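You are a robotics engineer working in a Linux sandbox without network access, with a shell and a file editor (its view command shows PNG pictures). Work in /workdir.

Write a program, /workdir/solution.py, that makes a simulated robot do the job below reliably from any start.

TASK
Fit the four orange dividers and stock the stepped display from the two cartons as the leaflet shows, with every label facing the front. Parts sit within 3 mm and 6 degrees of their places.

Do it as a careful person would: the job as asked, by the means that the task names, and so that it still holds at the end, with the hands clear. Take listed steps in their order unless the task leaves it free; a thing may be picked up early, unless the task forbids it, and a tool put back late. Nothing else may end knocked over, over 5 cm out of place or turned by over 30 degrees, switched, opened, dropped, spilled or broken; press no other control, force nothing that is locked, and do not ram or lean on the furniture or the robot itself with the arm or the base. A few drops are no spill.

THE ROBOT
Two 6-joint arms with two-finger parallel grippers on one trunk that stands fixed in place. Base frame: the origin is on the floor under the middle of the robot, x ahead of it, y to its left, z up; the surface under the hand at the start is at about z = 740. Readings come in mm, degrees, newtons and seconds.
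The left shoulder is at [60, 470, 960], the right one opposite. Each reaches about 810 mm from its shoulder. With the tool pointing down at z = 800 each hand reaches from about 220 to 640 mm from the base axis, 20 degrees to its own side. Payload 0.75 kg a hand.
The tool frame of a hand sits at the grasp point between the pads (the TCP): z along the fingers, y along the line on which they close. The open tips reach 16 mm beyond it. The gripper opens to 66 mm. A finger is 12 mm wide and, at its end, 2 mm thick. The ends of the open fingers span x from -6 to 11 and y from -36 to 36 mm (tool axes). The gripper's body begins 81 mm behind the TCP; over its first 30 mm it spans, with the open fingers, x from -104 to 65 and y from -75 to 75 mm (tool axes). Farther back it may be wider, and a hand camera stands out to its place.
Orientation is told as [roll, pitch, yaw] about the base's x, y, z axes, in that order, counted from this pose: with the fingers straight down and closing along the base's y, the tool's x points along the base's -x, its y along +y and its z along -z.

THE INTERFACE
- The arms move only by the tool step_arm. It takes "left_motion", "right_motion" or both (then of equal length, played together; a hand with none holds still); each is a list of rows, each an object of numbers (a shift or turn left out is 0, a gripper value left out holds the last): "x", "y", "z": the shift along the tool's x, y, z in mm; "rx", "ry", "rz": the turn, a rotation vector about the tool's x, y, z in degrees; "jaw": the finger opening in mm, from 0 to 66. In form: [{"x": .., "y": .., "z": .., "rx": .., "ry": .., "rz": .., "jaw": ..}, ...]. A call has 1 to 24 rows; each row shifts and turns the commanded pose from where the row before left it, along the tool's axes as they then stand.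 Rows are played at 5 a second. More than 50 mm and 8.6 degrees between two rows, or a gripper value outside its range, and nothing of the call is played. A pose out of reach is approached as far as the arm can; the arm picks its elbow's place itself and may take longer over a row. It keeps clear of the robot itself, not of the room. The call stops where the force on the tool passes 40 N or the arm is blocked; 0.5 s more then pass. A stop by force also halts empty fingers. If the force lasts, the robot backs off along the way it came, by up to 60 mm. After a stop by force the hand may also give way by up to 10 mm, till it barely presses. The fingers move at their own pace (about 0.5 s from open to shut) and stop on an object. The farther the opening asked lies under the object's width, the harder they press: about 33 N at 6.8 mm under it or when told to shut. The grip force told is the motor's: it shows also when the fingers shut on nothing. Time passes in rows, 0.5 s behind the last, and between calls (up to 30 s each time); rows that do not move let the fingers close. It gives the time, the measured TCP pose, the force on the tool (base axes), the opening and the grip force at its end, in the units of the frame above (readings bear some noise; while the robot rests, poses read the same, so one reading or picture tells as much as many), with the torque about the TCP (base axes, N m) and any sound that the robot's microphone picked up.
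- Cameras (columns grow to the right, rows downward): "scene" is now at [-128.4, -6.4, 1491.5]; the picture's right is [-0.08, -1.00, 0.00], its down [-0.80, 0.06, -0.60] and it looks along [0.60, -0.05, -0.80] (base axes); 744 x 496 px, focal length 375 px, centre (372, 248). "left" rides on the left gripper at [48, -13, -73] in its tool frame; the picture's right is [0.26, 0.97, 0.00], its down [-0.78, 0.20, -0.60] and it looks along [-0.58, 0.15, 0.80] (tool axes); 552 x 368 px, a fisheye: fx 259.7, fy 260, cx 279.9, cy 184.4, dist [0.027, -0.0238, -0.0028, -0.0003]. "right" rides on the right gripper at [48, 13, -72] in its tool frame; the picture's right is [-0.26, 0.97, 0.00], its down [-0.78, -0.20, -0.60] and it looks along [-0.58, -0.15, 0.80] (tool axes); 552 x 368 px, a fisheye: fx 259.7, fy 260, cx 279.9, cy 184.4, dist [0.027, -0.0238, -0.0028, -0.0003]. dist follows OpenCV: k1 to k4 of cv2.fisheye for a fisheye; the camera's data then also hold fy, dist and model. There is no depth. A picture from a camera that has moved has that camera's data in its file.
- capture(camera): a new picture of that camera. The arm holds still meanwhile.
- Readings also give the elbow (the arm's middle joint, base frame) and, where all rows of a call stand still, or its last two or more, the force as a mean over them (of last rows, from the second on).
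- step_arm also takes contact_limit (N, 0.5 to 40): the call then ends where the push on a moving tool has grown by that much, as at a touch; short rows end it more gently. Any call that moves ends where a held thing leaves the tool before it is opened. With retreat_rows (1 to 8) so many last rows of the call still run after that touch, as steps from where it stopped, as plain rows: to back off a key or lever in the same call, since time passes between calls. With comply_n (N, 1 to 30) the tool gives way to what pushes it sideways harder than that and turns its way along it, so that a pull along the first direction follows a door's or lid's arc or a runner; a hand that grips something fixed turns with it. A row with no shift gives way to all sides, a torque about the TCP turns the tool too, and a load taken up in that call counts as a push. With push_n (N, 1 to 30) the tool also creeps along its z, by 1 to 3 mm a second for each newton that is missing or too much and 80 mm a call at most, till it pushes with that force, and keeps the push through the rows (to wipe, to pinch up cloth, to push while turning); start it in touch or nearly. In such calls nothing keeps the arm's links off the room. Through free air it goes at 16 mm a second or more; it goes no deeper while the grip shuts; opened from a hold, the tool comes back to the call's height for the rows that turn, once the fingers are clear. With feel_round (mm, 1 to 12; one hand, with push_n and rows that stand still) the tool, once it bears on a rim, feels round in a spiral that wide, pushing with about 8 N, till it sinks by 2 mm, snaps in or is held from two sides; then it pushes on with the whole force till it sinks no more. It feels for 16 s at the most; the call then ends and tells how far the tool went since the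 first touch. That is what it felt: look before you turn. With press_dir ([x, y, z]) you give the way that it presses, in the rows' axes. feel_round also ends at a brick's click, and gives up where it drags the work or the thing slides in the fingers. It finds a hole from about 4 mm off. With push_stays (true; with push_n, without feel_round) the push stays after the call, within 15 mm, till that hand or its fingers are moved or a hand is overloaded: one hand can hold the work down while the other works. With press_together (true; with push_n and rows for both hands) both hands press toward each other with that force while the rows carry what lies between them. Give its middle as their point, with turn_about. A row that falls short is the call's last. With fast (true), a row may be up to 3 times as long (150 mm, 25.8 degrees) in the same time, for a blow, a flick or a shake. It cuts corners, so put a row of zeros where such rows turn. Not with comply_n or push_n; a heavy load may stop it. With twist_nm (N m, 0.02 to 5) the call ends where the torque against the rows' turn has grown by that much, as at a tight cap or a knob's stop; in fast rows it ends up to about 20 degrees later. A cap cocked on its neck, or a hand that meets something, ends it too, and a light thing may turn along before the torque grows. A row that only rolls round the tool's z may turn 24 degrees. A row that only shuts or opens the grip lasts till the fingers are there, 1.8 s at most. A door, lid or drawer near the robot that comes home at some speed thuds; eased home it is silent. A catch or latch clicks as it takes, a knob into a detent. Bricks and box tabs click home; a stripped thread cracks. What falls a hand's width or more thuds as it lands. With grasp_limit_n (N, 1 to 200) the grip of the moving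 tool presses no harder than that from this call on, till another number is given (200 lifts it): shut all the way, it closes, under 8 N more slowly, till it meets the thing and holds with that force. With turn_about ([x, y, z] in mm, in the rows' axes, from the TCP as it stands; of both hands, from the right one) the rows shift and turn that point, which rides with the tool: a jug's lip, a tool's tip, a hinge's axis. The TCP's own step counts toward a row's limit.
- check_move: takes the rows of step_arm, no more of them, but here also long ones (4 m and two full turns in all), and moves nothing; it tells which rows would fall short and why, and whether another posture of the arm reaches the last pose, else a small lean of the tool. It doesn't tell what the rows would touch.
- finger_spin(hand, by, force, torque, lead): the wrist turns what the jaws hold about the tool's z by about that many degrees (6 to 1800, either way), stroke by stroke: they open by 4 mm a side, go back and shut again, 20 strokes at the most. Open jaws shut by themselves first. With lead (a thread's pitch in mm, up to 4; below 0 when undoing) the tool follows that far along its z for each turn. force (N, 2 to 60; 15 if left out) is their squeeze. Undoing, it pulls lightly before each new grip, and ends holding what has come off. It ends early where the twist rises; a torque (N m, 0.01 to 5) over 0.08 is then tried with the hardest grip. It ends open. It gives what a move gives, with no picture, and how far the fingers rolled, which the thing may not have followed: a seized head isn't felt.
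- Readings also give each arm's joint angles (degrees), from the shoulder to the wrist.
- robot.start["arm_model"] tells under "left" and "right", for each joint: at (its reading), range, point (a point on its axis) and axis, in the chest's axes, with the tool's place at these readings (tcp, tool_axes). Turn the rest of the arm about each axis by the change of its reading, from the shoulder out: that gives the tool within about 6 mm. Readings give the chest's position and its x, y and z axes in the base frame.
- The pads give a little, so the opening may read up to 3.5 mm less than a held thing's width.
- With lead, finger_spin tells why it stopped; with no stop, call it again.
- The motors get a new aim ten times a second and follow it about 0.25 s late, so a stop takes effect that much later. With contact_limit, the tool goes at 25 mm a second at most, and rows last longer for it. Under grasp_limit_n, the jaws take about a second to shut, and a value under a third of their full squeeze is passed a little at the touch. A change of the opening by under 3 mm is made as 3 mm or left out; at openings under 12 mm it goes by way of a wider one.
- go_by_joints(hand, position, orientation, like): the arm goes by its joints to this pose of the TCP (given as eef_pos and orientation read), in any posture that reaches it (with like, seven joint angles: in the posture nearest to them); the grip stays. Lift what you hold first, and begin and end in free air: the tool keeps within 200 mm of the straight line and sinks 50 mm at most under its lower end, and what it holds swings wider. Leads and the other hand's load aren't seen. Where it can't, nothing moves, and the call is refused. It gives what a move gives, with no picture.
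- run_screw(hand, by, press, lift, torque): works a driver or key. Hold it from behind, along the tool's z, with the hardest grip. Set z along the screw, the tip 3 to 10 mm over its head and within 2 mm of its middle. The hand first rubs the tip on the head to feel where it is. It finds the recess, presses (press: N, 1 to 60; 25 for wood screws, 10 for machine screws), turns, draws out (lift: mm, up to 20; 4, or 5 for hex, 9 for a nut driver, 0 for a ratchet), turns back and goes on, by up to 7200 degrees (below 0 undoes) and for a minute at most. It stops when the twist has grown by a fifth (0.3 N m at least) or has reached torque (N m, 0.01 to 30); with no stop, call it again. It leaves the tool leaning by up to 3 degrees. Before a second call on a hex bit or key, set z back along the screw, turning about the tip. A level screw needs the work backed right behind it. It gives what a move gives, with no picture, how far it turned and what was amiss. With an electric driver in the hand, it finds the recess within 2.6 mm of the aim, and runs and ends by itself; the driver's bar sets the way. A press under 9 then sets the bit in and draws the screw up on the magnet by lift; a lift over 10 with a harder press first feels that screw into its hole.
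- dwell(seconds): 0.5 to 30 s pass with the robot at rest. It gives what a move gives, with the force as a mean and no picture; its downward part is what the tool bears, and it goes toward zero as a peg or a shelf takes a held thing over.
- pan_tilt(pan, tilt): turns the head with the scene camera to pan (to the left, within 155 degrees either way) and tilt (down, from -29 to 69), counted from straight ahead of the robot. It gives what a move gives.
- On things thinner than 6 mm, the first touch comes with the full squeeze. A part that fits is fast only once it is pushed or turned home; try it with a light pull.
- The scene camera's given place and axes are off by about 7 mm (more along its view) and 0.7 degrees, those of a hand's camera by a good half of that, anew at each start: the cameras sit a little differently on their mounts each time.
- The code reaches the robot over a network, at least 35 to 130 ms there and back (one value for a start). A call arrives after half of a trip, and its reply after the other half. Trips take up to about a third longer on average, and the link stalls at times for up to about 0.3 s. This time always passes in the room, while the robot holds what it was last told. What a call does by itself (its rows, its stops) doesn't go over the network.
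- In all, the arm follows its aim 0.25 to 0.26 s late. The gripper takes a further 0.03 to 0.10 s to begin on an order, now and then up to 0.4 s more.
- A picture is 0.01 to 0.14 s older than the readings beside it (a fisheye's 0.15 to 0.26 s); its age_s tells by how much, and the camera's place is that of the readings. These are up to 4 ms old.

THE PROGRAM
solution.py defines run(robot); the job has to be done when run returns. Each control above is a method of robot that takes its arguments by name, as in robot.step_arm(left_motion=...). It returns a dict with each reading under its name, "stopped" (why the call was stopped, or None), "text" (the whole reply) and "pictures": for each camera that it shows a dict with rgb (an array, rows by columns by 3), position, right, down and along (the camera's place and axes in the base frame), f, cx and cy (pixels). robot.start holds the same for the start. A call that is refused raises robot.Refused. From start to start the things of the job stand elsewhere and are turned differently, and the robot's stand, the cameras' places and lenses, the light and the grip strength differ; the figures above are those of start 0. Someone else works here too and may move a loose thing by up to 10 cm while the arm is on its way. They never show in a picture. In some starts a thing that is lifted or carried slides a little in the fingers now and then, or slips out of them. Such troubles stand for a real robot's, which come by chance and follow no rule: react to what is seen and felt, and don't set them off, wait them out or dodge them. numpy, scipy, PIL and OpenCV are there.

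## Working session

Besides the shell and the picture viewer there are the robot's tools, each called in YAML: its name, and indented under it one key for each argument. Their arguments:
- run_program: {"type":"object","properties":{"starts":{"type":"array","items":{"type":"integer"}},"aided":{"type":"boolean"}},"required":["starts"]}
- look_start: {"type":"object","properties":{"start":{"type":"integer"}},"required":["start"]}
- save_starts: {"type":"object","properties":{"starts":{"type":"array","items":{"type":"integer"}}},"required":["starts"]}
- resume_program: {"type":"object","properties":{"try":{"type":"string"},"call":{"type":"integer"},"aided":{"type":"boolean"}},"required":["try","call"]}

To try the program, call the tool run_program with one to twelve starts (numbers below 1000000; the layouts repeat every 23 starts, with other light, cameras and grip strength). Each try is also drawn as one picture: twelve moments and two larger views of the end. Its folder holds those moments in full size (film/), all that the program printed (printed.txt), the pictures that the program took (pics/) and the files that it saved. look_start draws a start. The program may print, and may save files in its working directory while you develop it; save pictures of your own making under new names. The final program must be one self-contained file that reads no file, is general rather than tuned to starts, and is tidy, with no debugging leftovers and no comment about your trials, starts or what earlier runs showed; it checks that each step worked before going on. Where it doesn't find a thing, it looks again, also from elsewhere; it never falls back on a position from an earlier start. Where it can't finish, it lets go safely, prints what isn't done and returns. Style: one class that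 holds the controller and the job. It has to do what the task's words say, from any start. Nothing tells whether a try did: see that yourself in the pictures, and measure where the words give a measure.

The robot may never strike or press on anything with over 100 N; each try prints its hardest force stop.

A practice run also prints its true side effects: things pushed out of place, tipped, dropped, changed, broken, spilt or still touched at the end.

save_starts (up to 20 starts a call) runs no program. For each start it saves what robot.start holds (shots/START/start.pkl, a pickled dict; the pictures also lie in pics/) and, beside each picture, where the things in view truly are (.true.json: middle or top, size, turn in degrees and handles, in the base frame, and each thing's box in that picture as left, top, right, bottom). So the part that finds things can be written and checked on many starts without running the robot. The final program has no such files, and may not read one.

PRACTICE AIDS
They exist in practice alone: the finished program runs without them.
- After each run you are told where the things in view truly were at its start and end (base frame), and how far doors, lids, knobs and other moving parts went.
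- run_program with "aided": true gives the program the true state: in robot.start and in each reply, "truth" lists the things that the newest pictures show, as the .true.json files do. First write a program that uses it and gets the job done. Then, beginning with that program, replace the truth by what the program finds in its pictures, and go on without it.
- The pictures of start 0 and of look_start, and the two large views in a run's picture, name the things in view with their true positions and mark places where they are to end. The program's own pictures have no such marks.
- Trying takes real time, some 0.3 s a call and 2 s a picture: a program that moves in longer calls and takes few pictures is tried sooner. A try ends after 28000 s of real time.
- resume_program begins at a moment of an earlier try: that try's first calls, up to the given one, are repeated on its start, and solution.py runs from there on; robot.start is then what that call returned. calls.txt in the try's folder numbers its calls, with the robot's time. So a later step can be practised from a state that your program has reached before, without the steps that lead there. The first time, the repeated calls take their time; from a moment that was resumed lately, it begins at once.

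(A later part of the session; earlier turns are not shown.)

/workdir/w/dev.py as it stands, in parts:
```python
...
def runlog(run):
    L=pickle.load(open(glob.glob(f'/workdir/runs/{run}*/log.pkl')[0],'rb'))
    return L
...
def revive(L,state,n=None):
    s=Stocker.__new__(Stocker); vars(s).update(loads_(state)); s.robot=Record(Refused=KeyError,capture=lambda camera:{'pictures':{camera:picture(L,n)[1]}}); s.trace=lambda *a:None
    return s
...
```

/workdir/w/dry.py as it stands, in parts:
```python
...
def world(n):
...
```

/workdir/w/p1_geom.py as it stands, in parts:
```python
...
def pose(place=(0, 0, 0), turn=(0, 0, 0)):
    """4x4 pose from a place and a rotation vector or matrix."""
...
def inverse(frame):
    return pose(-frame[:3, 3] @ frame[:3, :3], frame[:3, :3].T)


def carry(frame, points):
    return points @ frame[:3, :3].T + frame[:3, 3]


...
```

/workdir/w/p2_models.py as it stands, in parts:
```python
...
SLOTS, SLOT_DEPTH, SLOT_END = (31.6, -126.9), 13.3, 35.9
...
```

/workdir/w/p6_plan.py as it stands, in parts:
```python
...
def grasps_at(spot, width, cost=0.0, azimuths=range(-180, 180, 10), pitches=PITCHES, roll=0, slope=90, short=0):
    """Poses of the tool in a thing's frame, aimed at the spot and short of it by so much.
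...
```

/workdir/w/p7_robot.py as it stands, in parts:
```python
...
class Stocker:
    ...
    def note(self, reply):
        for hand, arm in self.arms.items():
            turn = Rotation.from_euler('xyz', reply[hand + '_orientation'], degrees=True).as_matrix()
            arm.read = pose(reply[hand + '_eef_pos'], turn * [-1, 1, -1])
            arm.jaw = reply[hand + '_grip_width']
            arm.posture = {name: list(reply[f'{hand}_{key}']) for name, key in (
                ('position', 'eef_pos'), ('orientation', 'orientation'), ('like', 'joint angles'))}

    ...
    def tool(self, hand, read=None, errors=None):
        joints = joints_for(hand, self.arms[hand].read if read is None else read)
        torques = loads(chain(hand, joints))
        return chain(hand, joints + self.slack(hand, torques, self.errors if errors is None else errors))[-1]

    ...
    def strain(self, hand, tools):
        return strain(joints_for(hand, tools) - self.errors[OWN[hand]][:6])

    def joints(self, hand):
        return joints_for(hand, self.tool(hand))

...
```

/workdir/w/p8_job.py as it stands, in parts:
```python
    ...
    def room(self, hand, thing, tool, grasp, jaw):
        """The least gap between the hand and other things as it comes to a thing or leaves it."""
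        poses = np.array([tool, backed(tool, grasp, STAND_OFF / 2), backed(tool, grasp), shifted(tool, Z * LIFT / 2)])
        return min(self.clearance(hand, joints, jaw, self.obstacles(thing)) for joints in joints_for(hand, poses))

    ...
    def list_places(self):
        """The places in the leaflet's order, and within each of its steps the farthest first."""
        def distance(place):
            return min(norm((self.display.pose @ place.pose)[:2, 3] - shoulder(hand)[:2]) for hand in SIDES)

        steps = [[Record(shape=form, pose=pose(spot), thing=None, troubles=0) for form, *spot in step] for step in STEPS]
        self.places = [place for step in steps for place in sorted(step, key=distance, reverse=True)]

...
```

run_program:
  starts: [25,29,31,33,36,38,40,42]
  aided: true

```text
start 25: the program ran to its end; ended at 3390 s after 1399 calls; force stops 0; side effects: none; picture: runs/023_start25/film.png
truly, at the start (base frame, mm): shelf divider middle [433.0, 83.0, 772.0], turned -69.0 degrees; shelf divider middle [451.0, 36.0, 772.0], turned -69.0 degrees; shelf divider middle [469.0, -10.0, 772.0], turned -69.0 degrees; shelf divider middle [487.0, -57.0, 772.0], turned -69.0 degrees; baby talc bottle middle [592.0, 411.0, 828.0], turned -33.0 degrees; baby talc bottle middle [627.0, 323.0, 828.0], turned -118.0 degrees; body spray can middle [675.0, -457.0, 808.0], turned -62.0 degrees; body spray can middle [628.0, -533.0, 808.0], turned -167.0 degrees; blue gel bottle middle [556.0, -488.0, 812.0], turned -52.0 degrees; mint toothpaste box middle [524.0, 336.0, 761.0], turned -64.0 degrees; mint toothpaste box middle [455.0, 308.0, 761.0], turned -73.0 degrees; cotton swab tub middle [603.0, -412.0, 787.0], turned 173.0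 degrees; cotton swab tub middle [484.0, -443.0, 787.0], turned -82.0 degrees; school glue bottle middle [531.0, -367.0, 798.0], turned -177.0 degrees; divider rest middle [460.0, 13.0, 752.0], turned -69.0 degrees; shallow carton middle [534.0, 339.0, 757.0], turned -68.0 degrees
truly, at the end (base frame, mm): shelf divider middle [699.0, -177.0, 810.0], turned -90.0 degrees; shelf divider middle [611.0, -177.0, 776.0], turned -90.0 degrees; shelf divider middle [611.0, -18.0, 776.0], turned -90.0 degrees; shelf divider middle [700.0, -20.0, 816.0], turned -90.0 degrees; baby talc bottle middle [699.0, 117.0, 870.0], turned -89.0 degrees; baby talc bottle middle [699.0, 30.0, 870.0], turned -90.0 degrees; body spray can middle [699.0, -135.0, 850.0], turned -90.0 degrees; body spray can middle [698.0, -61.0, 850.0], turned -88.0 degrees; blue gel bottle middle [700.0, -221.0, 854.0], turned -91.0 degrees; mint toothpaste box middle [613.0, 72.0, 769.0], turned -91.0 degrees; mint toothpaste box middle [609.0, 73.0, 802.0], turned -88.0 degrees; cotton swab tub middle [611.0, -60.0, 795.0], turned -90.0 degrees; cotton swab tub middle [611.0, -135.0, 795.0], turned -90.0 degrees; school glue bottle middle [611.0, -221.0, 806.0], turned -89.0 degrees; shallow carton middle [580.0, -450.0, 757.0], turned -122.0 degrees; shallow carton middle [534.0, 339.0, 757.0], turned -68.0 degrees
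Looking again: the divider does not stay in its place.
Looking again: the divider does not stay in its place.
Looking again: the divider does not stay in its place.
Looking again: the divider does not stay in its place.
Looking again: the divider does not stay in its place.
Not done: the divider at [136.8  31.6] in the display.
calls 1399 time 2954
 legs 31

start 29: the program ran to its end; ended at 1712 s after 785 calls; force stops 0; side effects: none; picture: runs/023_start29/film.png
truly, at the start (base frame, mm): shelf divider middle [426.0, 75.0, 772.0], turned -108.0 degrees; shelf divider middle [410.0, 27.0, 772.0], turned -108.0 degrees; shelf divider middle [395.0, -20.0, 772.0], turned -108.0 degrees; shelf divider middle [380.0, -68.0, 772.0], turned -108.0 degrees; baby talc bottle middle [677.0, 466.0, 828.0], turned -44.0 degrees; baby talc bottle middle [696.0, 373.0, 828.0], turned -129.0 degrees; body spray can middle [750.0, -391.0, 808.0], turned -54.0 degrees; body spray can middle [713.0, -473.0, 808.0], turned -159.0 degrees; blue gel bottle middle [635.0, -438.0, 812.0], turned -44.0 degrees; mint toothpaste box middle [598.0, 405.0, 761.0], turned -75.0 degrees; mint toothpaste box middle [524.0, 390.0, 761.0], turned -84.0 degrees; cotton swab tub middle [673.0, -356.0, 787.0], turned -179.0 degrees; cotton swab tub middle [558.0, -403.0, 787.0], turned -74.0 degrees; school glue bottle middle [595.0, -321.0, 798.0], turned -169.0 degrees; divider rest middle [403.0, 3.0, 752.0], turned -108.0 degrees
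truly, at the end (base frame, mm): shelf divider middle [561.0, 32.0, 776.0], turned -90.0 degrees; shelf divider middle [561.0, -127.0, 776.0], turned -90.0 degrees; shelf divider middle [649.0, 32.0, 810.0], turned -90.0 degrees; shelf divider middle [649.0, -127.0, 810.0], turned -90.0 degrees; baby talc bottle middle [649.0, 80.0, 870.0], turned -90.0 degrees; baby talc bottle middle [649.0, 169.0, 870.0], turned -90.0 degrees; body spray can middle [649.0, -10.0, 850.0], turned -88.0 degrees; body spray can middle [648.0, -85.0, 850.0], turned -89.0 degrees; blue gel bottle middle [649.0, -170.0, 854.0], turned -91.0 degrees; mint toothpaste box middle [561.0, 124.0, 769.0], turned -90.0 degrees; mint toothpaste box middle [561.0, 124.0, 802.0], turned -90.0 degrees; cotton swab tub middle [562.0, -10.0, 795.0], turned -89.0 degrees; cotton swab tub middle [561.0, -84.0, 795.0], turned -90.0 degrees; school glue bottle middle [561.0, -171.0, 806.0], turned -90.0 degrees; shallow carton middle [608.0, 406.0, 757.0], turned -79.0 degrees
time: 520.0
left_eef_pos: [318.9, 586.5, 1040.4]
left_orientation: [-1.4, -2.7, -2.2]
left_wrist_force: [-0.3, -1.3, 1.1]
left_wrist_torque: [-0.02, -0.03, -0.02]
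left_grip_width: 65.8
left_finger_force: 0.1
left_joint angles: [-26.0, -15.2, 0.0, 110.0, 2.5, 83.5, -28.5]
left_elbow: [40.9, 461.1, 1265.0]
right_eef_pos: [286.6, 73.0, 890.9]
right_orientation: [6.3, -50.1, -0.7]
right_wrist_force: [
Looking again: the right arm stopped: stopped in row 6 (right hand): the held thing left the tool; the commanded pose is now the measured one.
calls 785 time 1639
 legs 24

start 31: the program ran to its end; ended at 1441 s after 660 calls; force stops 0; side effects: none; picture: runs/023_start31/film.png
truly, at the start (base frame, mm): shelf divider middle [428.0, -3.0, 772.0], turned -108.0 degrees; shelf divider middle [413.0, -50.0, 772.0], turned -108.0 degrees; shelf divider middle [397.0, -98.0, 772.0], turned -108.0 degrees; shelf divider middle [381.0, -145.0, 772.0], turned -108.0 degrees; baby talc bottle middle [687.0, 454.0, 828.0], turned -44.0 degrees; baby talc bottle middle [704.0, 361.0, 828.0], turned -129.0 degrees; body spray can middle [712.0, -392.0, 808.0], turned -50.0 degrees; body spray can middle [682.0, -476.0, 808.0], turned -155.0 degrees; blue gel bottle middle [602.0, -448.0, 812.0], turned -40.0 degrees; mint toothpaste box middle [607.0, 393.0, 761.0], turned -75.0 degrees; mint toothpaste box middle [533.0, 379.0, 761.0], turned -84.0 degrees; cotton swab tub middle [632.0, -363.0, 787.0], turned -175.0 degrees; cotton swab tub middle [522.0, -419.0, 787.0], turned -70.0 degrees; school glue bottle middle [552.0, -335.0, 798.0], turned -165.0 degrees; divider rest middle [405.0, -74.0, 752.0], turned -108.0 degrees
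truly, at the end (base frame, mm): shelf divider middle [561.0, 33.0, 776.0], turned -90.0 degrees; shelf divider middle [650.0, 33.0, 810.0], turned -90.0 degrees; shelf divider middle [648.0, -127.0, 810.0], turned -90.0 degrees; shelf divider middle [561.0, -127.0, 776.0], turned -90.0 degrees; baby talc bottle middle [648.0, 80.0, 870.0], turned -89.0 degrees; baby talc bottle middle [649.0, 168.0, 870.0], turned -90.0 degrees; body spray can middle [649.0, -84.0, 850.0], turned -90.0 degrees; body spray can middle [649.0, -9.0, 850.0], turned -89.0 degrees; blue gel bottle middle [650.0, -171.0, 854.0], turned -91.0 degrees; mint toothpaste box middle [561.0, 125.0, 769.0], turned -90.0 degrees; mint toothpaste box middle [561.0, 124.0, 802.0], turned -90.0 degrees; cotton swab tub middle [561.0, -9.0, 795.0], turned -89.0 degrees; cotton swab tub middle [560.0, -86.0, 795.0], turned -90.0 degrees; school glue bottle middle [561.0, -171.0, 806.0], turned -90.0 degrees
calls 660 time 1404
 legs 21

start 33: the program ran to its end; ended at 1815 s after 866 calls; force stops 0; side effects: none; picture: runs/023_start33/film.png
truly, at the start (base frame, mm): shelf divider middle [450.0, 79.0, 772.0], turned -102.0 degrees; shelf divider middle [440.0, 31.0, 772.0], turned -102.0 degrees; shelf divider middle [429.0, -18.0, 772.0], turned -102.0 degrees; shelf divider middle [419.0, -67.0, 772.0], turned -102.0 degrees; baby talc bottle middle [652.0, 420.0, 828.0], turned -80.0 degrees; baby talc bottle middle [613.0, 334.0, 828.0], turned -165.0 degrees; body spray can middle [571.0, -310.0, 808.0], turned -31.0 degrees; body spray can middle [569.0, -400.0, 808.0], turned -136.0 degrees; blue gel bottle middle [484.0, -398.0, 812.0], turned -21.0 degrees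; mint toothpaste box middle [552.0, 417.0, 761.0], turned -111.0 degrees; mint toothpaste box middle [484.0, 448.0, 761.0], turned -120.0 degrees; cotton swab tub middle [486.0, -308.0, 787.0], turned -156.0 degrees; cotton swab tub middle [399.0, -396.0, 787.0], turned -51.0 degrees; school glue bottle middle [401.0, -306.0, 798.0], turned -146.0 degrees; divider rest middle [435.0, 6.0, 752.0], turned -102.0 degrees; shallow carton middle [485.0, -353.0, 757.0], turned -91.0 degrees
truly, at the end (base frame, mm): shelf divider middle [562.0, 32.0, 776.0], turned -90.0 degrees; shelf divider middle [649.0, -127.0, 810.0], turned -90.0 degrees; shelf divider middle [561.0, -127.0, 776.0], turned -90.0 degrees; shelf divider middle [649.0, 32.0, 810.0], turned -90.0 degrees; baby talc bottle middle [649.0, 78.0, 870.0], turned -91.0 degrees; baby talc bottle middle [649.0, 166.0, 870.0], turned -90.0 degrees; body spray can middle [648.0, -10.0, 850.0], turned -88.0 degrees; body spray can middle [650.0, -85.0, 850.0], turned -90.0 degrees; blue gel bottle middle [648.0, -171.0, 854.0], turned -91.0 degrees; mint toothpaste box middle [561.0, 122.0, 769.0], turned -90.0 degrees; mint toothpaste box middle [561.0, 124.0, 802.0], turned -90.0 degrees; cotton swab tub middle [562.0, -10.0, 795.0], turned -90.0 degrees; cotton swab tub middle [561.0, -85.0, 795.0], turned -90.0 degrees; school glue bottle middle [562.0, -171.0, 806.0], turned -89.0 degrees; shallow carton middle [485.0, -353.0, 757.0], turned -91.0 degrees; shallow carton middle [561.0, 413.0, 757.0], turned -115.0 degrees
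calls 866 time 1714
 legs 31

start 36: the program ran to its end; ended at 1489 s after 692 calls; force stops 0; side effects: none; picture: runs/023_start36/film.png
truly, at the start (base frame, mm): shelf divider middle [412.0, 162.0, 772.0], turned -89.0 degrees; shelf divider middle [413.0, 112.0, 772.0], turned -89.0 degrees; shelf divider middle [413.0, 62.0, 772.0], turned -89.0 degrees; shelf divider middle [414.0, 12.0, 772.0], turned -89.0 degrees; baby talc bottle middle [732.0, 397.0, 828.0], turned -82.0 degrees; baby talc bottle middle [688.0, 313.0, 828.0], turned -167.0 degrees; body spray can middle [693.0, -329.0, 808.0], turned -25.0 degrees; body spray can middle [700.0, -418.0, 808.0], turned -130.0 degrees; blue gel bottle middle [616.0, -425.0, 812.0], turned -15.0 degrees; mint toothpaste box middle [631.0, 398.0, 761.0], turned -113.0 degrees; mint toothpaste box middle [564.0, 432.0, 761.0], turned -122.0 degrees; cotton swab tub middle [608.0, -335.0, 787.0], turned -150.0 degrees; cotton swab tub middle [531.0, -432.0, 787.0], turned -45.0 degrees; school glue bottle middle [524.0, -342.0, 798.0], turned -140.0 degrees; divider rest middle [413.0, 87.0, 752.0], turned -89.0 degrees
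truly, at the end (base frame, mm): shelf divider middle [561.0, 32.0, 776.0], turned -90.0 degrees; shelf divider middle [649.0, 33.0, 810.0], turned -90.0 degrees; shelf divider middle [649.0, -127.0, 810.0], turned -90.0 degrees; shelf divider middle [561.0, -127.0, 776.0], turned -90.0 degrees; baby talc bottle middle [649.0, 79.0, 870.0], turned -89.0 degrees; baby talc bottle middle [648.0, 168.0, 870.0], turned -90.0 degrees; body spray can middle [650.0, -84.0, 850.0], turned -91.0 degrees; body spray can middle [649.0, -8.0, 850.0], turned -89.0 degrees; blue gel bottle middle [648.0, -171.0, 854.0], turned -91.0 degrees; mint toothpaste box middle [561.0, 124.0, 769.0], turned -90.0 degrees; mint toothpaste box middle [561.0, 125.0, 802.0], turned -90.0 degrees; cotton swab tub middle [560.0, -86.0, 795.0], turned -90.0 degrees; cotton swab tub middle [560.0, -9.0, 795.0], turned -90.0 degrees; school glue bottle middle [562.0, -172.0, 806.0], turned -91.0 degrees
calls 692 time 1444
 legs 23

start 38: the program ran to its end; ended at 1393 s after 664 calls; force stops 0; side effects: none; picture: runs/023_start38/film.png
truly, at the start (base frame, mm): shelf divider middle [441.0, 52.0, 772.0], turned -109.0 degrees; shelf divider middle [424.0, 5.0, 772.0], turned -109.0 degrees; shelf divider middle [408.0, -43.0, 772.0], turned -109.0 degrees; shelf divider middle [391.0, -90.0, 772.0], turned -109.0 degrees; baby talc bottle middle [761.0, 427.0, 828.0], turned -64.0 degrees; baby talc bottle middle [747.0, 333.0, 828.0], turned -149.0 degrees; body spray can middle [657.0, -344.0, 808.0], turned -49.0 degrees; body spray can middle [627.0, -429.0, 808.0], turned -154.0 degrees; blue gel bottle middle [547.0, -401.0, 812.0], turned -39.0 degrees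; mint toothpaste box middle [666.0, 395.0, 761.0], turned -95.0 degrees; mint toothpaste box middle [592.0, 406.0, 761.0], turned -104.0 degrees; cotton swab tub middle [577.0, -316.0, 787.0], turned -174.0 degrees; cotton swab tub middle [466.0, -372.0, 787.0], turned -69.0 degrees; school glue bottle middle [496.0, -288.0, 798.0], turned -164.0 degrees; divider rest middle [416.0, -19.0, 752.0], turned -109.0 degrees
truly, at the end (base frame, mm): shelf divider middle [561.0, 32.0, 776.0], turned -90.0 degrees; shelf divider middle [561.0, -128.0, 776.0], turned -90.0 degrees; shelf divider middle [649.0, -127.0, 810.0], turned -90.0 degrees; shelf divider middle [649.0, 32.0, 810.0], turned -90.0 degrees; baby talc bottle middle [648.0, 78.0, 870.0], turned -90.0 degrees; baby talc bottle middle [648.0, 168.0, 870.0], turned -90.0 degrees; body spray can middle [650.0, -85.0, 850.0], turned -88.0 degrees; body spray can middle [648.0, -11.0, 850.0], turned -88.0 degrees; blue gel bottle middle [649.0, -171.0, 854.0], turned -91.0 degrees; mint toothpaste box middle [562.0, 124.0, 802.0], turned -90.0 degrees; mint toothpaste box middle [561.0, 125.0, 769.0], turned -90.0 degrees; cotton swab tub middle [562.0, -9.0, 795.0], turned -89.0 degrees; cotton swab tub middle [561.0, -85.0, 795.0], turned -91.0 degrees; school glue bottle middle [561.0, -171.0, 806.0], turned -90.0 degrees; shallow carton middle [562.0, -358.0, 757.0], turned -109.0 degrees
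calls 664 time 1400
 legs 20

start 40: the program ran to its end; ended at 1279 s after 555 calls; force stops 0; side effects: none; picture: runs/023_start40/film.png
truly, at the start (base frame, mm): shelf divider middle [400.0, 110.0, 772.0], turned -80.0 degrees; shelf divider middle [408.0, 60.0, 772.0], turned -80.0 degrees; shelf divider middle [417.0, 11.0, 772.0], turned -80.0 degrees; shelf divider middle [426.0, -38.0, 772.0], turned -80.0 degrees; baby talc bottle middle [594.0, 423.0, 828.0], turned -42.0 degrees; baby talc bottle middle [614.0, 330.0, 828.0], turned -127.0 degrees; body spray can middle [681.0, -302.0, 808.0], turned -17.0 degrees; body spray can middle [702.0, -390.0, 808.0], turned -122.0 degrees; blue gel bottle middle [619.0, -410.0, 812.0], turned -7.0 degrees; mint toothpaste box middle [516.0, 360.0, 761.0], turned -73.0 degrees; mint toothpaste box middle [443.0, 343.0, 761.0], turned -82.0 degrees; cotton swab tub middle [598.0, -322.0, 787.0], turned -142.0 degrees; cotton swab tub middle [536.0, -430.0, 787.0], turned -37.0 degrees; school glue bottle middle [515.0, -342.0, 798.0], turned -132.0 degrees; divider rest middle [413.0, 36.0, 752.0], turned -80.0 degrees; shallow carton middle [608.0, -366.0, 757.0], turned -77.0 degrees
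truly, at the end (base frame, mm): shelf divider middle [561.0, 32.0, 776.0], turned -90.0 degrees; shelf divider middle [649.0, -127.0, 810.0], turned -90.0 degrees; shelf divider middle [650.0, 33.0, 810.0], turned -90.0 degrees; shelf divider middle [561.0, -127.0, 776.0], turned -90.0 degrees; baby talc bottle middle [649.0, 80.0, 870.0], turned -89.0 degrees; baby talc bottle middle [649.0, 168.0, 870.0], turned -90.0 degrees; body spray can middle [649.0, -86.0, 850.0], turned -90.0 degrees; body spray can middle [649.0, -10.0, 850.0], turned -92.0 degrees; blue gel bottle middle [650.0, -171.0, 854.0], turned -91.0 degrees; mint toothpaste box middle [561.0, 124.0, 769.0], turned -90.0 degrees; mint toothpaste box middle [560.0, 124.0, 802.0], turned -90.0 degrees; cotton swab tub middle [561.0, -86.0, 795.0], turned -89.0 degrees; cotton swab tub middle [561.0, -11.0, 795.0], turned -89.0 degrees; school glue bottle middle [561.0, -171.0, 806.0], turned -89.0 degrees; shallow carton middle [525.0, 362.0, 757.0], turned -77.0 degrees
calls 555 time 1298
 legs 17

start 42: the program ran to its end; ended at 1481 s after 695 calls; force stops 0; side effects: none; picture: runs/023_start42/film.png
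truly, at the start (base frame, mm): shelf divider middle [391.0, 61.0, 772.0], turned -88.0 degrees; shelf divider middle [393.0, 11.0, 772.0], turned -88.0 degrees; shelf divider middle [394.0, -39.0, 772.0], turned -88.0 degrees; shelf divider middle [396.0, -89.0, 772.0], turned -88.0 degrees; baby talc bottle middle [725.0, 381.0, 828.0], turned -69.0 degrees; baby talc bottle middle [703.0, 289.0, 828.0], turned -154.0 degrees; body spray can middle [676.0, -371.0, 808.0], turned -49.0 degrees; body spray can middle [647.0, -457.0, 808.0], turned -154.0 degrees; blue gel bottle middle [567.0, -430.0, 812.0], turned -39.0 degrees; mint toothpaste box middle [627.0, 359.0, 761.0], turned -100.0 degrees; mint toothpaste box middle [554.0, 377.0, 761.0], turned -109.0 degrees; cotton swab tub middle [595.0, -344.0, 787.0], turned -174.0 degrees; cotton swab tub middle [486.0, -402.0, 787.0], turned -69.0 degrees; school glue bottle middle [515.0, -317.0, 798.0], turned -164.0 degrees; divider rest middle [393.0, -14.0, 752.0], turned -88.0 degrees; shallow carton middle [581.0, -387.0, 757.0], turned -109.0 degrees
truly, at the end (base frame, mm): shelf divider middle [561.0, 32.0, 776.0], turned -90.0 degrees; shelf divider middle [649.0, -129.0, 810.0], turned -90.0 degrees; shelf divider middle [650.0, 33.0, 810.0], turned -90.0 degrees; shelf divider middle [561.0, -127.0, 776.0], turned -90.0 degrees; baby talc bottle middle [648.0, 79.0, 870.0], turned -90.0 degrees; baby talc bottle middle [649.0, 168.0, 870.0], turned -90.0 degrees; body spray can middle [648.0, -84.0, 850.0], turned -88.0 degrees; body spray can middle [648.0, -9.0, 850.0], turned -88.0 degrees; blue gel bottle middle [649.0, -171.0, 854.0], turned -91.0 degrees; mint toothpaste box middle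 [562.0, 123.0, 769.0], turned -91.0 degrees; mint toothpaste box middle [562.0, 125.0, 802.0], turned -90.0 degrees; cotton swab tub middle [562.0, -10.0, 795.0], turned -90.0 degrees; cotton swab tub middle [560.0, -85.0, 795.0], turned -91.0 degrees; school glue bottle middle [562.0, -172.0, 806.0], turned -90.0 degrees; shallow carton middle [581.0, -387.0, 757.0], turned -109.0 degrees
calls 695 time 1459
 legs 23
```

```bash
cd /workdir/w; export OMP_NUM_THREADS=1 OPENBLAS_NUM_THREADS=1; python3 fin.py 023 | cut -c1-250; sed -n 3,40p ../runs/023_start25/trace.txt | grep -v "reach" | cut -c1-150
```

```text
25 [562.6 -49.1] !!div 1,-2/0 t12 div 0,0/0 div 0,0/0 div 0,0/0 tal 0,-1/1 tal 0,0/0 can -1,-1/2 can 0,0/0 gel 1,0/-1 too 2,-2/-1 too -2,-1/2 tub 0,0/0 tub 0,0/0 glu 0,0/1 | worst 2.6
29 [508.5   0.8] div 0,0/0 div 0,0/0 div 0,0/0 div 0,0/0 tal 0,1/0 tal 0,0/0 can 0,0/2 can -1,0/1 gel 0,1/-1 too 0,0/0 too 0,0/0 tub 1,0/1 tub 0,1/0 glu 0,0/0 | worst 1.4
31 [519.3   0.2] div 1,1/0 t4 div -1,0/0 !!div 0,1/0 t5 div 0,0/0 tal 0,0/0 tal -1,0/1 can 0,1/1 can 0,1/0 gel 1,0/-1 too 0,1/0 too 0,0/0 tub 0,1/1 tub -1,-1/0 glu 0,0/0 | worst 1.7
33 [518.3   1.2] div 0,0/0 div 0,0/0 div 1,0/0 div 0,0/0 tal 0,-2/0 tal 0,-2/-1 can -1,0/2 can 1,0/0 gel -1,0/-1 too 0,-2/0 too 0,0/0 tub 1,0/0 tub 0,0/0 glu 1,0/1 | worst 1.8
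36 [516.6  -1.5] div 0,1/0 t3 div 0,0/0 div 0,0/0 div 0,0/0 tal -1,0/0 tal 0,0/1 can 0,2/1 can 1,1/-1 gel -1,0/-1 too 0,0/0 too 0,1/0 tub -1,1/0 tub -1,-1/0 glu 1,-1/-1 | worst 2.0
38 [516.2   1.7] div 0,0/0 div 0,0/0 div 0,0/0 !!div 0,-1/0 t5 tal -1,0/0 tal -1,-2/0 can -1,-1/2 can 1,0/2 gel 0,0/-1 too 0,1/0 too 1,0/0 tub 1,1/1 tub 0,0/-1 glu 0,0/0 | worst 1.8
40 [516.7  -0.7] div 1,1/0 t3 div 0,0/0 div 0,0/0 div 0,0/0 tal 0,0/0 tal 0,0/1 can 0,0/-2 can 0,-1/0 gel 1,0/-1 too 0,0/0 too -1,0/0 tub 0,-1/1 tub 0,-1/1 glu 0,0/1 | worst 1.7
42 [517.   -2.4] div 1,1/0 t4 !!div 0,-2/0 t5 div 0,0/0 div 0,0/0 tal 0,0/0 tal -1,0/0 can -1,1/2 can -1,1/2 gel 0,0/-1 too 1,-1/-1 too 1,1/0 tub 1,0/0 tub -1,0/-1 glu 1,-1/0 | worst 2.1
   #73 look divider True m 0.77 l 0.00 true-est [-0.1 -0.9  4.3] yaw -0.0 tilt 0 z0 748 
#73 leg divider right pitch 62 az -11 [-39.36   0.    46.57] to [672. -18. 794.] True 8.0 t 295
   #76 look divider True m 0.65 l 0.00 true-est [ 0.2 -1.9  4.6] yaw -0.0 tilt 0 z0 748 
   #81 held jaw 2.9 first moved [ 0.   0.  -0.   0.2  0.   0. ] lean 0.6 true-est [ 0.4 -1.6  4.6] yaw 0.2 tilt 1 z0 748
   #84 held jaw 2.9 m 0.60 l 0.00 moved [ 0.5  1.1  1.  -0.3  0.   0.3] lean 11.5 true-est [-1.  -0.2  3.6] yaw -0.8 tilt 12 z0 840
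     hop [-0.  -0.5  1.7] [ 0.   0.1 -0.3]
     hop [-1.3 -2.1 -5.9] [-0.7  0.4 -0.2]
     hop [-1.5  0.8  1.1] [0.2 0.1 0.1]
     hop [0.2 0.7 1.2] [ 0.3 -0.1 -0.1]
   #91 held jaw 2.9 m 0.67 l 0.00 moved [-0.1 -0.5  0.3 -0.2  0.1  0.2] lean 11.3 true-est [-0.9  0.2  3.4] yaw -1.2 tilt 12 z0 798
     hop [-0.1  1.   1.6] [ 0.3 -0.1 -0.1]
   #93 held jaw 2.9 m 0.63 l 0.00 moved [ 0.   0.  -0.2 -0.3 -0.   0.1] lean 11.1 true-est [-1.6 -0.1  3.2] yaw -1.8 tilt 12 z0 793
     dip [ 0.1 -0.2 -1. ]
   #98 look divider True m 0.70 l 0.00 true-est [1.3 0.6 3.4] yaw -0.2 tilt 17 z0 786 
#98 push
   #106 look divider True m 0.70 l 0.00 true-est [-1.2 -0.9  4.4] yaw -0.9 tilt 12 z0 786 OFF [-3.  -0.3  5.7  0.6]
#106 push
   #114 look divider True m 0.68 l 0.00 true-est [-1.1 -1.   4.5] yaw -0.9 tilt 12 z0 786 OFF [-3.1 -0.2  5.7  0.7]
#114 push
   #123 look divider True m 0.71 l 0.00 true-est [-1.  -0.9  4.2] yaw -1.1 tilt 12 z0 786 OFF [-3.3  0.1  6.   0.8]
#123 push
   #131 look divider True m 0.64 l 0.00 true-est [-1.1 -0.8  4.4] yaw -1.0 tilt 12 z0 786 OFF [-3.2 -0.2  5.8  0.8]
#131 push
   #139 look divider True m 0.62 l 0.00 true-est [-1.2 -1.   4.4] yaw -0.8 tilt 12 z0 786 OFF [-3.1 -0.3  5.7  0.6]
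#139 push
   #147 look divider True m 0.64 l 0.00 true-est [-1.2 -0.9  4.5] yaw -0.9 tilt 12 z0 786 OFF [-3.  -0.5  5.6  0.7]
#147 push
   #155 look divider True m 0.68 l 0.00 true-est [-1.2 -1.   4.4] yaw -0.7 tilt 12 z0 786 OFF [-3.1 -0.2  5.8  0.4]
#155 push
   #163 look divider True m 0.63 l 0.00 true-est [-1.2 -0.9  4.5] yaw -0.9 tilt 12 z0 786 OFF [-3.1 -0.4  5.6  0.7]
#163 push
   #171 look divider True m 0.72 l 0.00 true-est [-1.1 -1.   4.5] yaw -1.1 tilt 12 z0 786 OFF [-3.2 -0.1  5.7  0.8]
Looking again: the divider does not stay in its place.
#173 survey box 4 box 0 talc 0 talc 2 gel 3 can 4 can 2 toot 3 toot 4 tub 2 tub 2 glue 3 box [462.  13. 737.] divi 2 divi 1 divi 2 divi 1
   #189 look divider True m 0.66 l 0.00 true-est [-0.4 -0.6  4.2] yaw -1.3 tilt 12 z0 786 OFF [-3.9 -0.6  6.   1. ]
#189 push
```

```bash
cd /workdir/w; export OMP_NUM_THREADS=1 OPENBLAS_NUM_THREADS=1; python3 - <<'E'
from dev import *
L=runlog('023_start25'); s=revive(L,L['states'][106]); slot=s.display.pose@s.places[0].pose
for n in range(99,123):
    k,a,rep=L['log'][n]
    if k=='step_arm':
        h='right' if 'right_motion' in a else 'left'; s.note(rep); T=inverse(slot)@s.tool(h)
        print(n,h,len(a[h+'_motion']),carry(T,17*Z).round(1),T[:3,2].round(2),T[:3,0].round(2),np.array(rep[h+'_wrist_force']),s.joints(h).round(),rep[h+'_grip_width'])
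E
python3 see.py 023_start25 "(98,106)" 110
```

```text
99 right 19 [-90.5   1.6 141. ] [ 0.86  0.29 -0.43] [ 0.32 -0.95 -0.  ] [ 6.1  6.1 -2. ] [ 47.  45.  66. -77.  26.  -2.] 0.0
100 right 9 [-92.2   0.5  42.3] [ 0.85  0.29 -0.44] [ 0.32 -0.95  0.01] [-1.9 -0.9  2.2] [ 47.  55.  67. -98.  26.  21.] 0.0
101 right 8 [-70.5  -0.5  26.9] [ 0.86  0.28 -0.43] [ 0.31 -0.95  0.  ] [-6.1 -4.3  2.6] [ 46.  60.  61. -97.  25.  20.] 0.0
102 right 19 [-35.9   9.7  25.6] [ 0.86  0.29 -0.42] [ 0.32 -0.95 -0.  ] [-5.8 -4.   3.4] [ 44.  68.  45. -79.  23.  -0.] 0.0
103 right 11 [-88.9   1.3  47.1] [ 0.86  0.28 -0.42] [ 0.31 -0.95  0.  ] [ 5.3  6.  -4.9] [ 47.  56.  67. -98.  27.  22.] 0.0
104 right 6 [-88.8   2.3 142. ] [ 0.87  0.28 -0.42] [ 0.31 -0.95 -0.  ] [ 0.2  0.9 -2.9] [ 47.  46.  66. -78.  27.   0.] 66.1
105 right 19 [-88.  -42.9  58.4] [ 0.36  0.29 -0.89] [-0.69 -0.56 -0.46] [-1.3 -2.   0.6] [36. 59. 37.  1. 57. -3.] 66.1
107 right 19 [-67.8   1.5 138. ] [ 0.85  0.29 -0.43] [ 0.33 -0.94  0.  ] [ 6.7  6.8 -3.8] [ 45.  49.  60. -70.  25. -10.] 0.0
108 right 9 [-70.1   0.3  42.7] [ 0.85  0.29 -0.44] [ 0.32 -0.95  0.  ] [-0.2  0.5  1.9] [ 45.  58.  61. -92.  24.  14.] 0.0
109 right 8 [-48.7   0.1  25.3] [ 0.86  0.28 -0.43] [ 0.31 -0.95 -0.  ] [-5.7 -4.3  3.5] [ 44.  64.  53. -88.  23.   9.] 0.0
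110 right 10 [-34.8   9.8  26.1] [ 0.85  0.3  -0.43] [ 0.33 -0.95 -0.  ] [-7.5 -2.8  3.6] [ 44.  68.  44. -78.  23.  -2.] 0.0
111 right 8 [-63.6  -0.8  47.5] [ 0.86  0.28 -0.42] [ 0.31 -0.95  0.  ] [ 5.6  5.4 -4.4] [ 45.  59.  60. -92.  24.  14.] 0.0
112 right 6 [-65.2   0.8 141.9] [ 0.86  0.29 -0.42] [ 0.32 -0.95  0.  ] [ 1.8  1.7 -3.3] [ 45.  49.  59. -71.  26.  -9.] 66.1
113 right 22 [-94.  -60.7  67.9] [ 0.37  0.28 -0.89] [-0.69 -0.55 -0.47] [-7.9 -4.8 -0.3] [35. 53. 47.  1. 52. -4.] 66.1
115 right 18 [-66.    2.1 140.3] [ 0.86  0.29 -0.42] [ 0.32 -0.95  0.01] [ 6.2  6.5 -2.8] [ 45.  49.  59. -70.  26. -10.] 0.0
116 right 9 [-66.1   1.2  43.8] [ 0.86  0.29 -0.43] [ 0.32 -0.95  0.01] [-0.2  0.4  1.8] [ 45.  59.  60. -91.  24.  13.] 0.0
117 right 8 [-48.6  -2.1  25.7] [ 0.86  0.28 -0.43] [ 0.31 -0.95  0.  ] [-5.3 -4.3  2.8] [ 44.  64.  54. -89.  23.  11.] 0.0
118 right 8 [-49.   -0.8  27.7] [ 0.86  0.28 -0.42] [ 0.31 -0.95  0.  ] [-2.9 -2.8  3.3] [ 44.  64.  53. -89.  24.  11.] 0.0
119 right 11 [-34.8   9.8  26.5] [ 0.86  0.29 -0.42] [ 0.32 -0.95 -0.  ] [-6.7 -3.5  3.3] [ 44.  68.  44. -79.  23.  -1.] 0.0
120 right 8 [-64.4   0.8  46.4] [ 0.86  0.28 -0.42] [ 0.31 -0.95 -0.  ] [ 5.9  6.  -4.8] [ 45.  59.  59. -92.  25.  15.] 0.0
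121 right 6 [-64.4   2.7 144.1] [ 0.87  0.28 -0.41] [ 0.31 -0.95 -0.  ] [ 4.2  4.  -3. ] [ 45.  50.  59. -72.  26.  -8.] 66.1
122 right 22 [-95.3 -59.9  67.7] [ 0.37  0.29 -0.89] [-0.69 -0.55 -0.47] [-8.1 -4.4  0.6] [35. 53. 47.  2. 52. -4.] 66.1
98 [ 1.17 -0.77 -1.68  0.15 17.47 -0.67] [1.55 0.87 0.74 0.96 0.82 0.52]
106 [ 1.34 -2.96 -0.43  3.64  1.23  3.65] [1.42 1.05 1.04 1.34 1.32 1.58]
```

View /workdir/w/a.png

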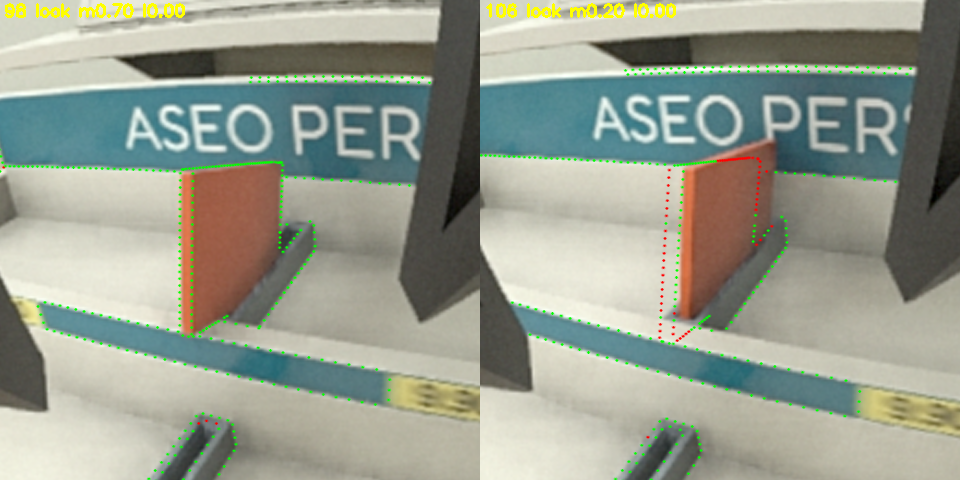

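```bash
cd /workdir/w; export OMP_NUM_THREADS=1 OPENBLAS_NUM_THREADS=1; for f in ../runs/02[23]*/trace.txt; do grep -A1 "seat" $f | grep held | awk -v f=${f:12:7} '{for(i=1;i<=NF;i++) if($i=="lean") printf "%s ",$(i+1)} END{printf "(%s) ",f}'; grep -c seat $f | tr '\n' ' '; grep -c "leg divider" $f; done; python3 - <<'E'
from dry import *
s=world(2); s.list_places(); p=s.places[0]; goal=s.display.pose@p.pose
print(s.robot.start['arm_model']['right']['range'])
def target(d,roll): return goal@pose((-d,0,SLOT_DEPTH-1.5),X*roll)@pose(-3.5*Z)
for roll in (8,11,14,17):
  out=[]
  for x,z,pitch in ((-27,32,56),(-27,32,62),(-27,40,56),(-27,40,62),(-27,40,67),(-21,32,60),(-21,40,60)):
    g=grasps_at((x,0,z),4,0,(0,),(pitch,),slope=30,short=14)[0]
    out.append(next((d for d in range(-30,70) if np.isfinite(s.strain('right',target(d,roll)@g.tool))),99))
  print(roll,out, s.room('right',s.things[0],target(0,roll)@g.tool,g,15))
L=runlog('023_start25'); s=revive(L,L['states'][106]); print(s.errors[19:25])
E
```

```text
(start23) 0 0
0.7 0.5 0.5 0.3 (start28) 7 4
1.3 0.2 0.4 0.1 (start30) 5 4
0.4 0.3 0.8 0.2 (start34) 6 4
0.3 0.4 0.4 0.2 0.2 0.3 0.2 0.3 (start35) 11 8
0.3 0.2 0.4 0.3 (start37) 10 4
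0.4 0.2 0.5 0.1 (start41) 8 4
0.1 0.2 0.5 0.6 (start44) 7 4
0.2 0.6 0.4 (start25) 3 4
0.6 0.3 0.6 0.2 (start29) 5 4
1.0 0.1 0.3 0.0 (start31) 6 4
0.3 0.8 0.3 0.4 (start33) 5 4
1.4 0.6 0.7 4.2 (start36) 5 4
0.6 0.2 0.2 0.5 (start38) 6 4
1.0 0.3 0.3 0.5 (start40) 5 4
0.8 0.2 0.2 0.3 (start42) 5 4
[[-175.0, 175.0], [-104.0, 70.0], [0.0, 0.0], [2.0, 178.0], [-175.0, 175.0], [-105.0, 126.0], [-175.0, 175.0]]
8 [26, 25, 22, 20, 22, 30, 26] 26.710769653320312
11 [18, 18, 14, 13, 16, 24, 19] 25.838783264160156
14 [11, 12, 7, 7, 10, 17, 12] 25.04865264892578
17 [5, 6, 0, 1, 5, 11, 6] 24.205917358398438
[ 1.35  1.05  0.29 -4.1  -0.56  0.65]
```

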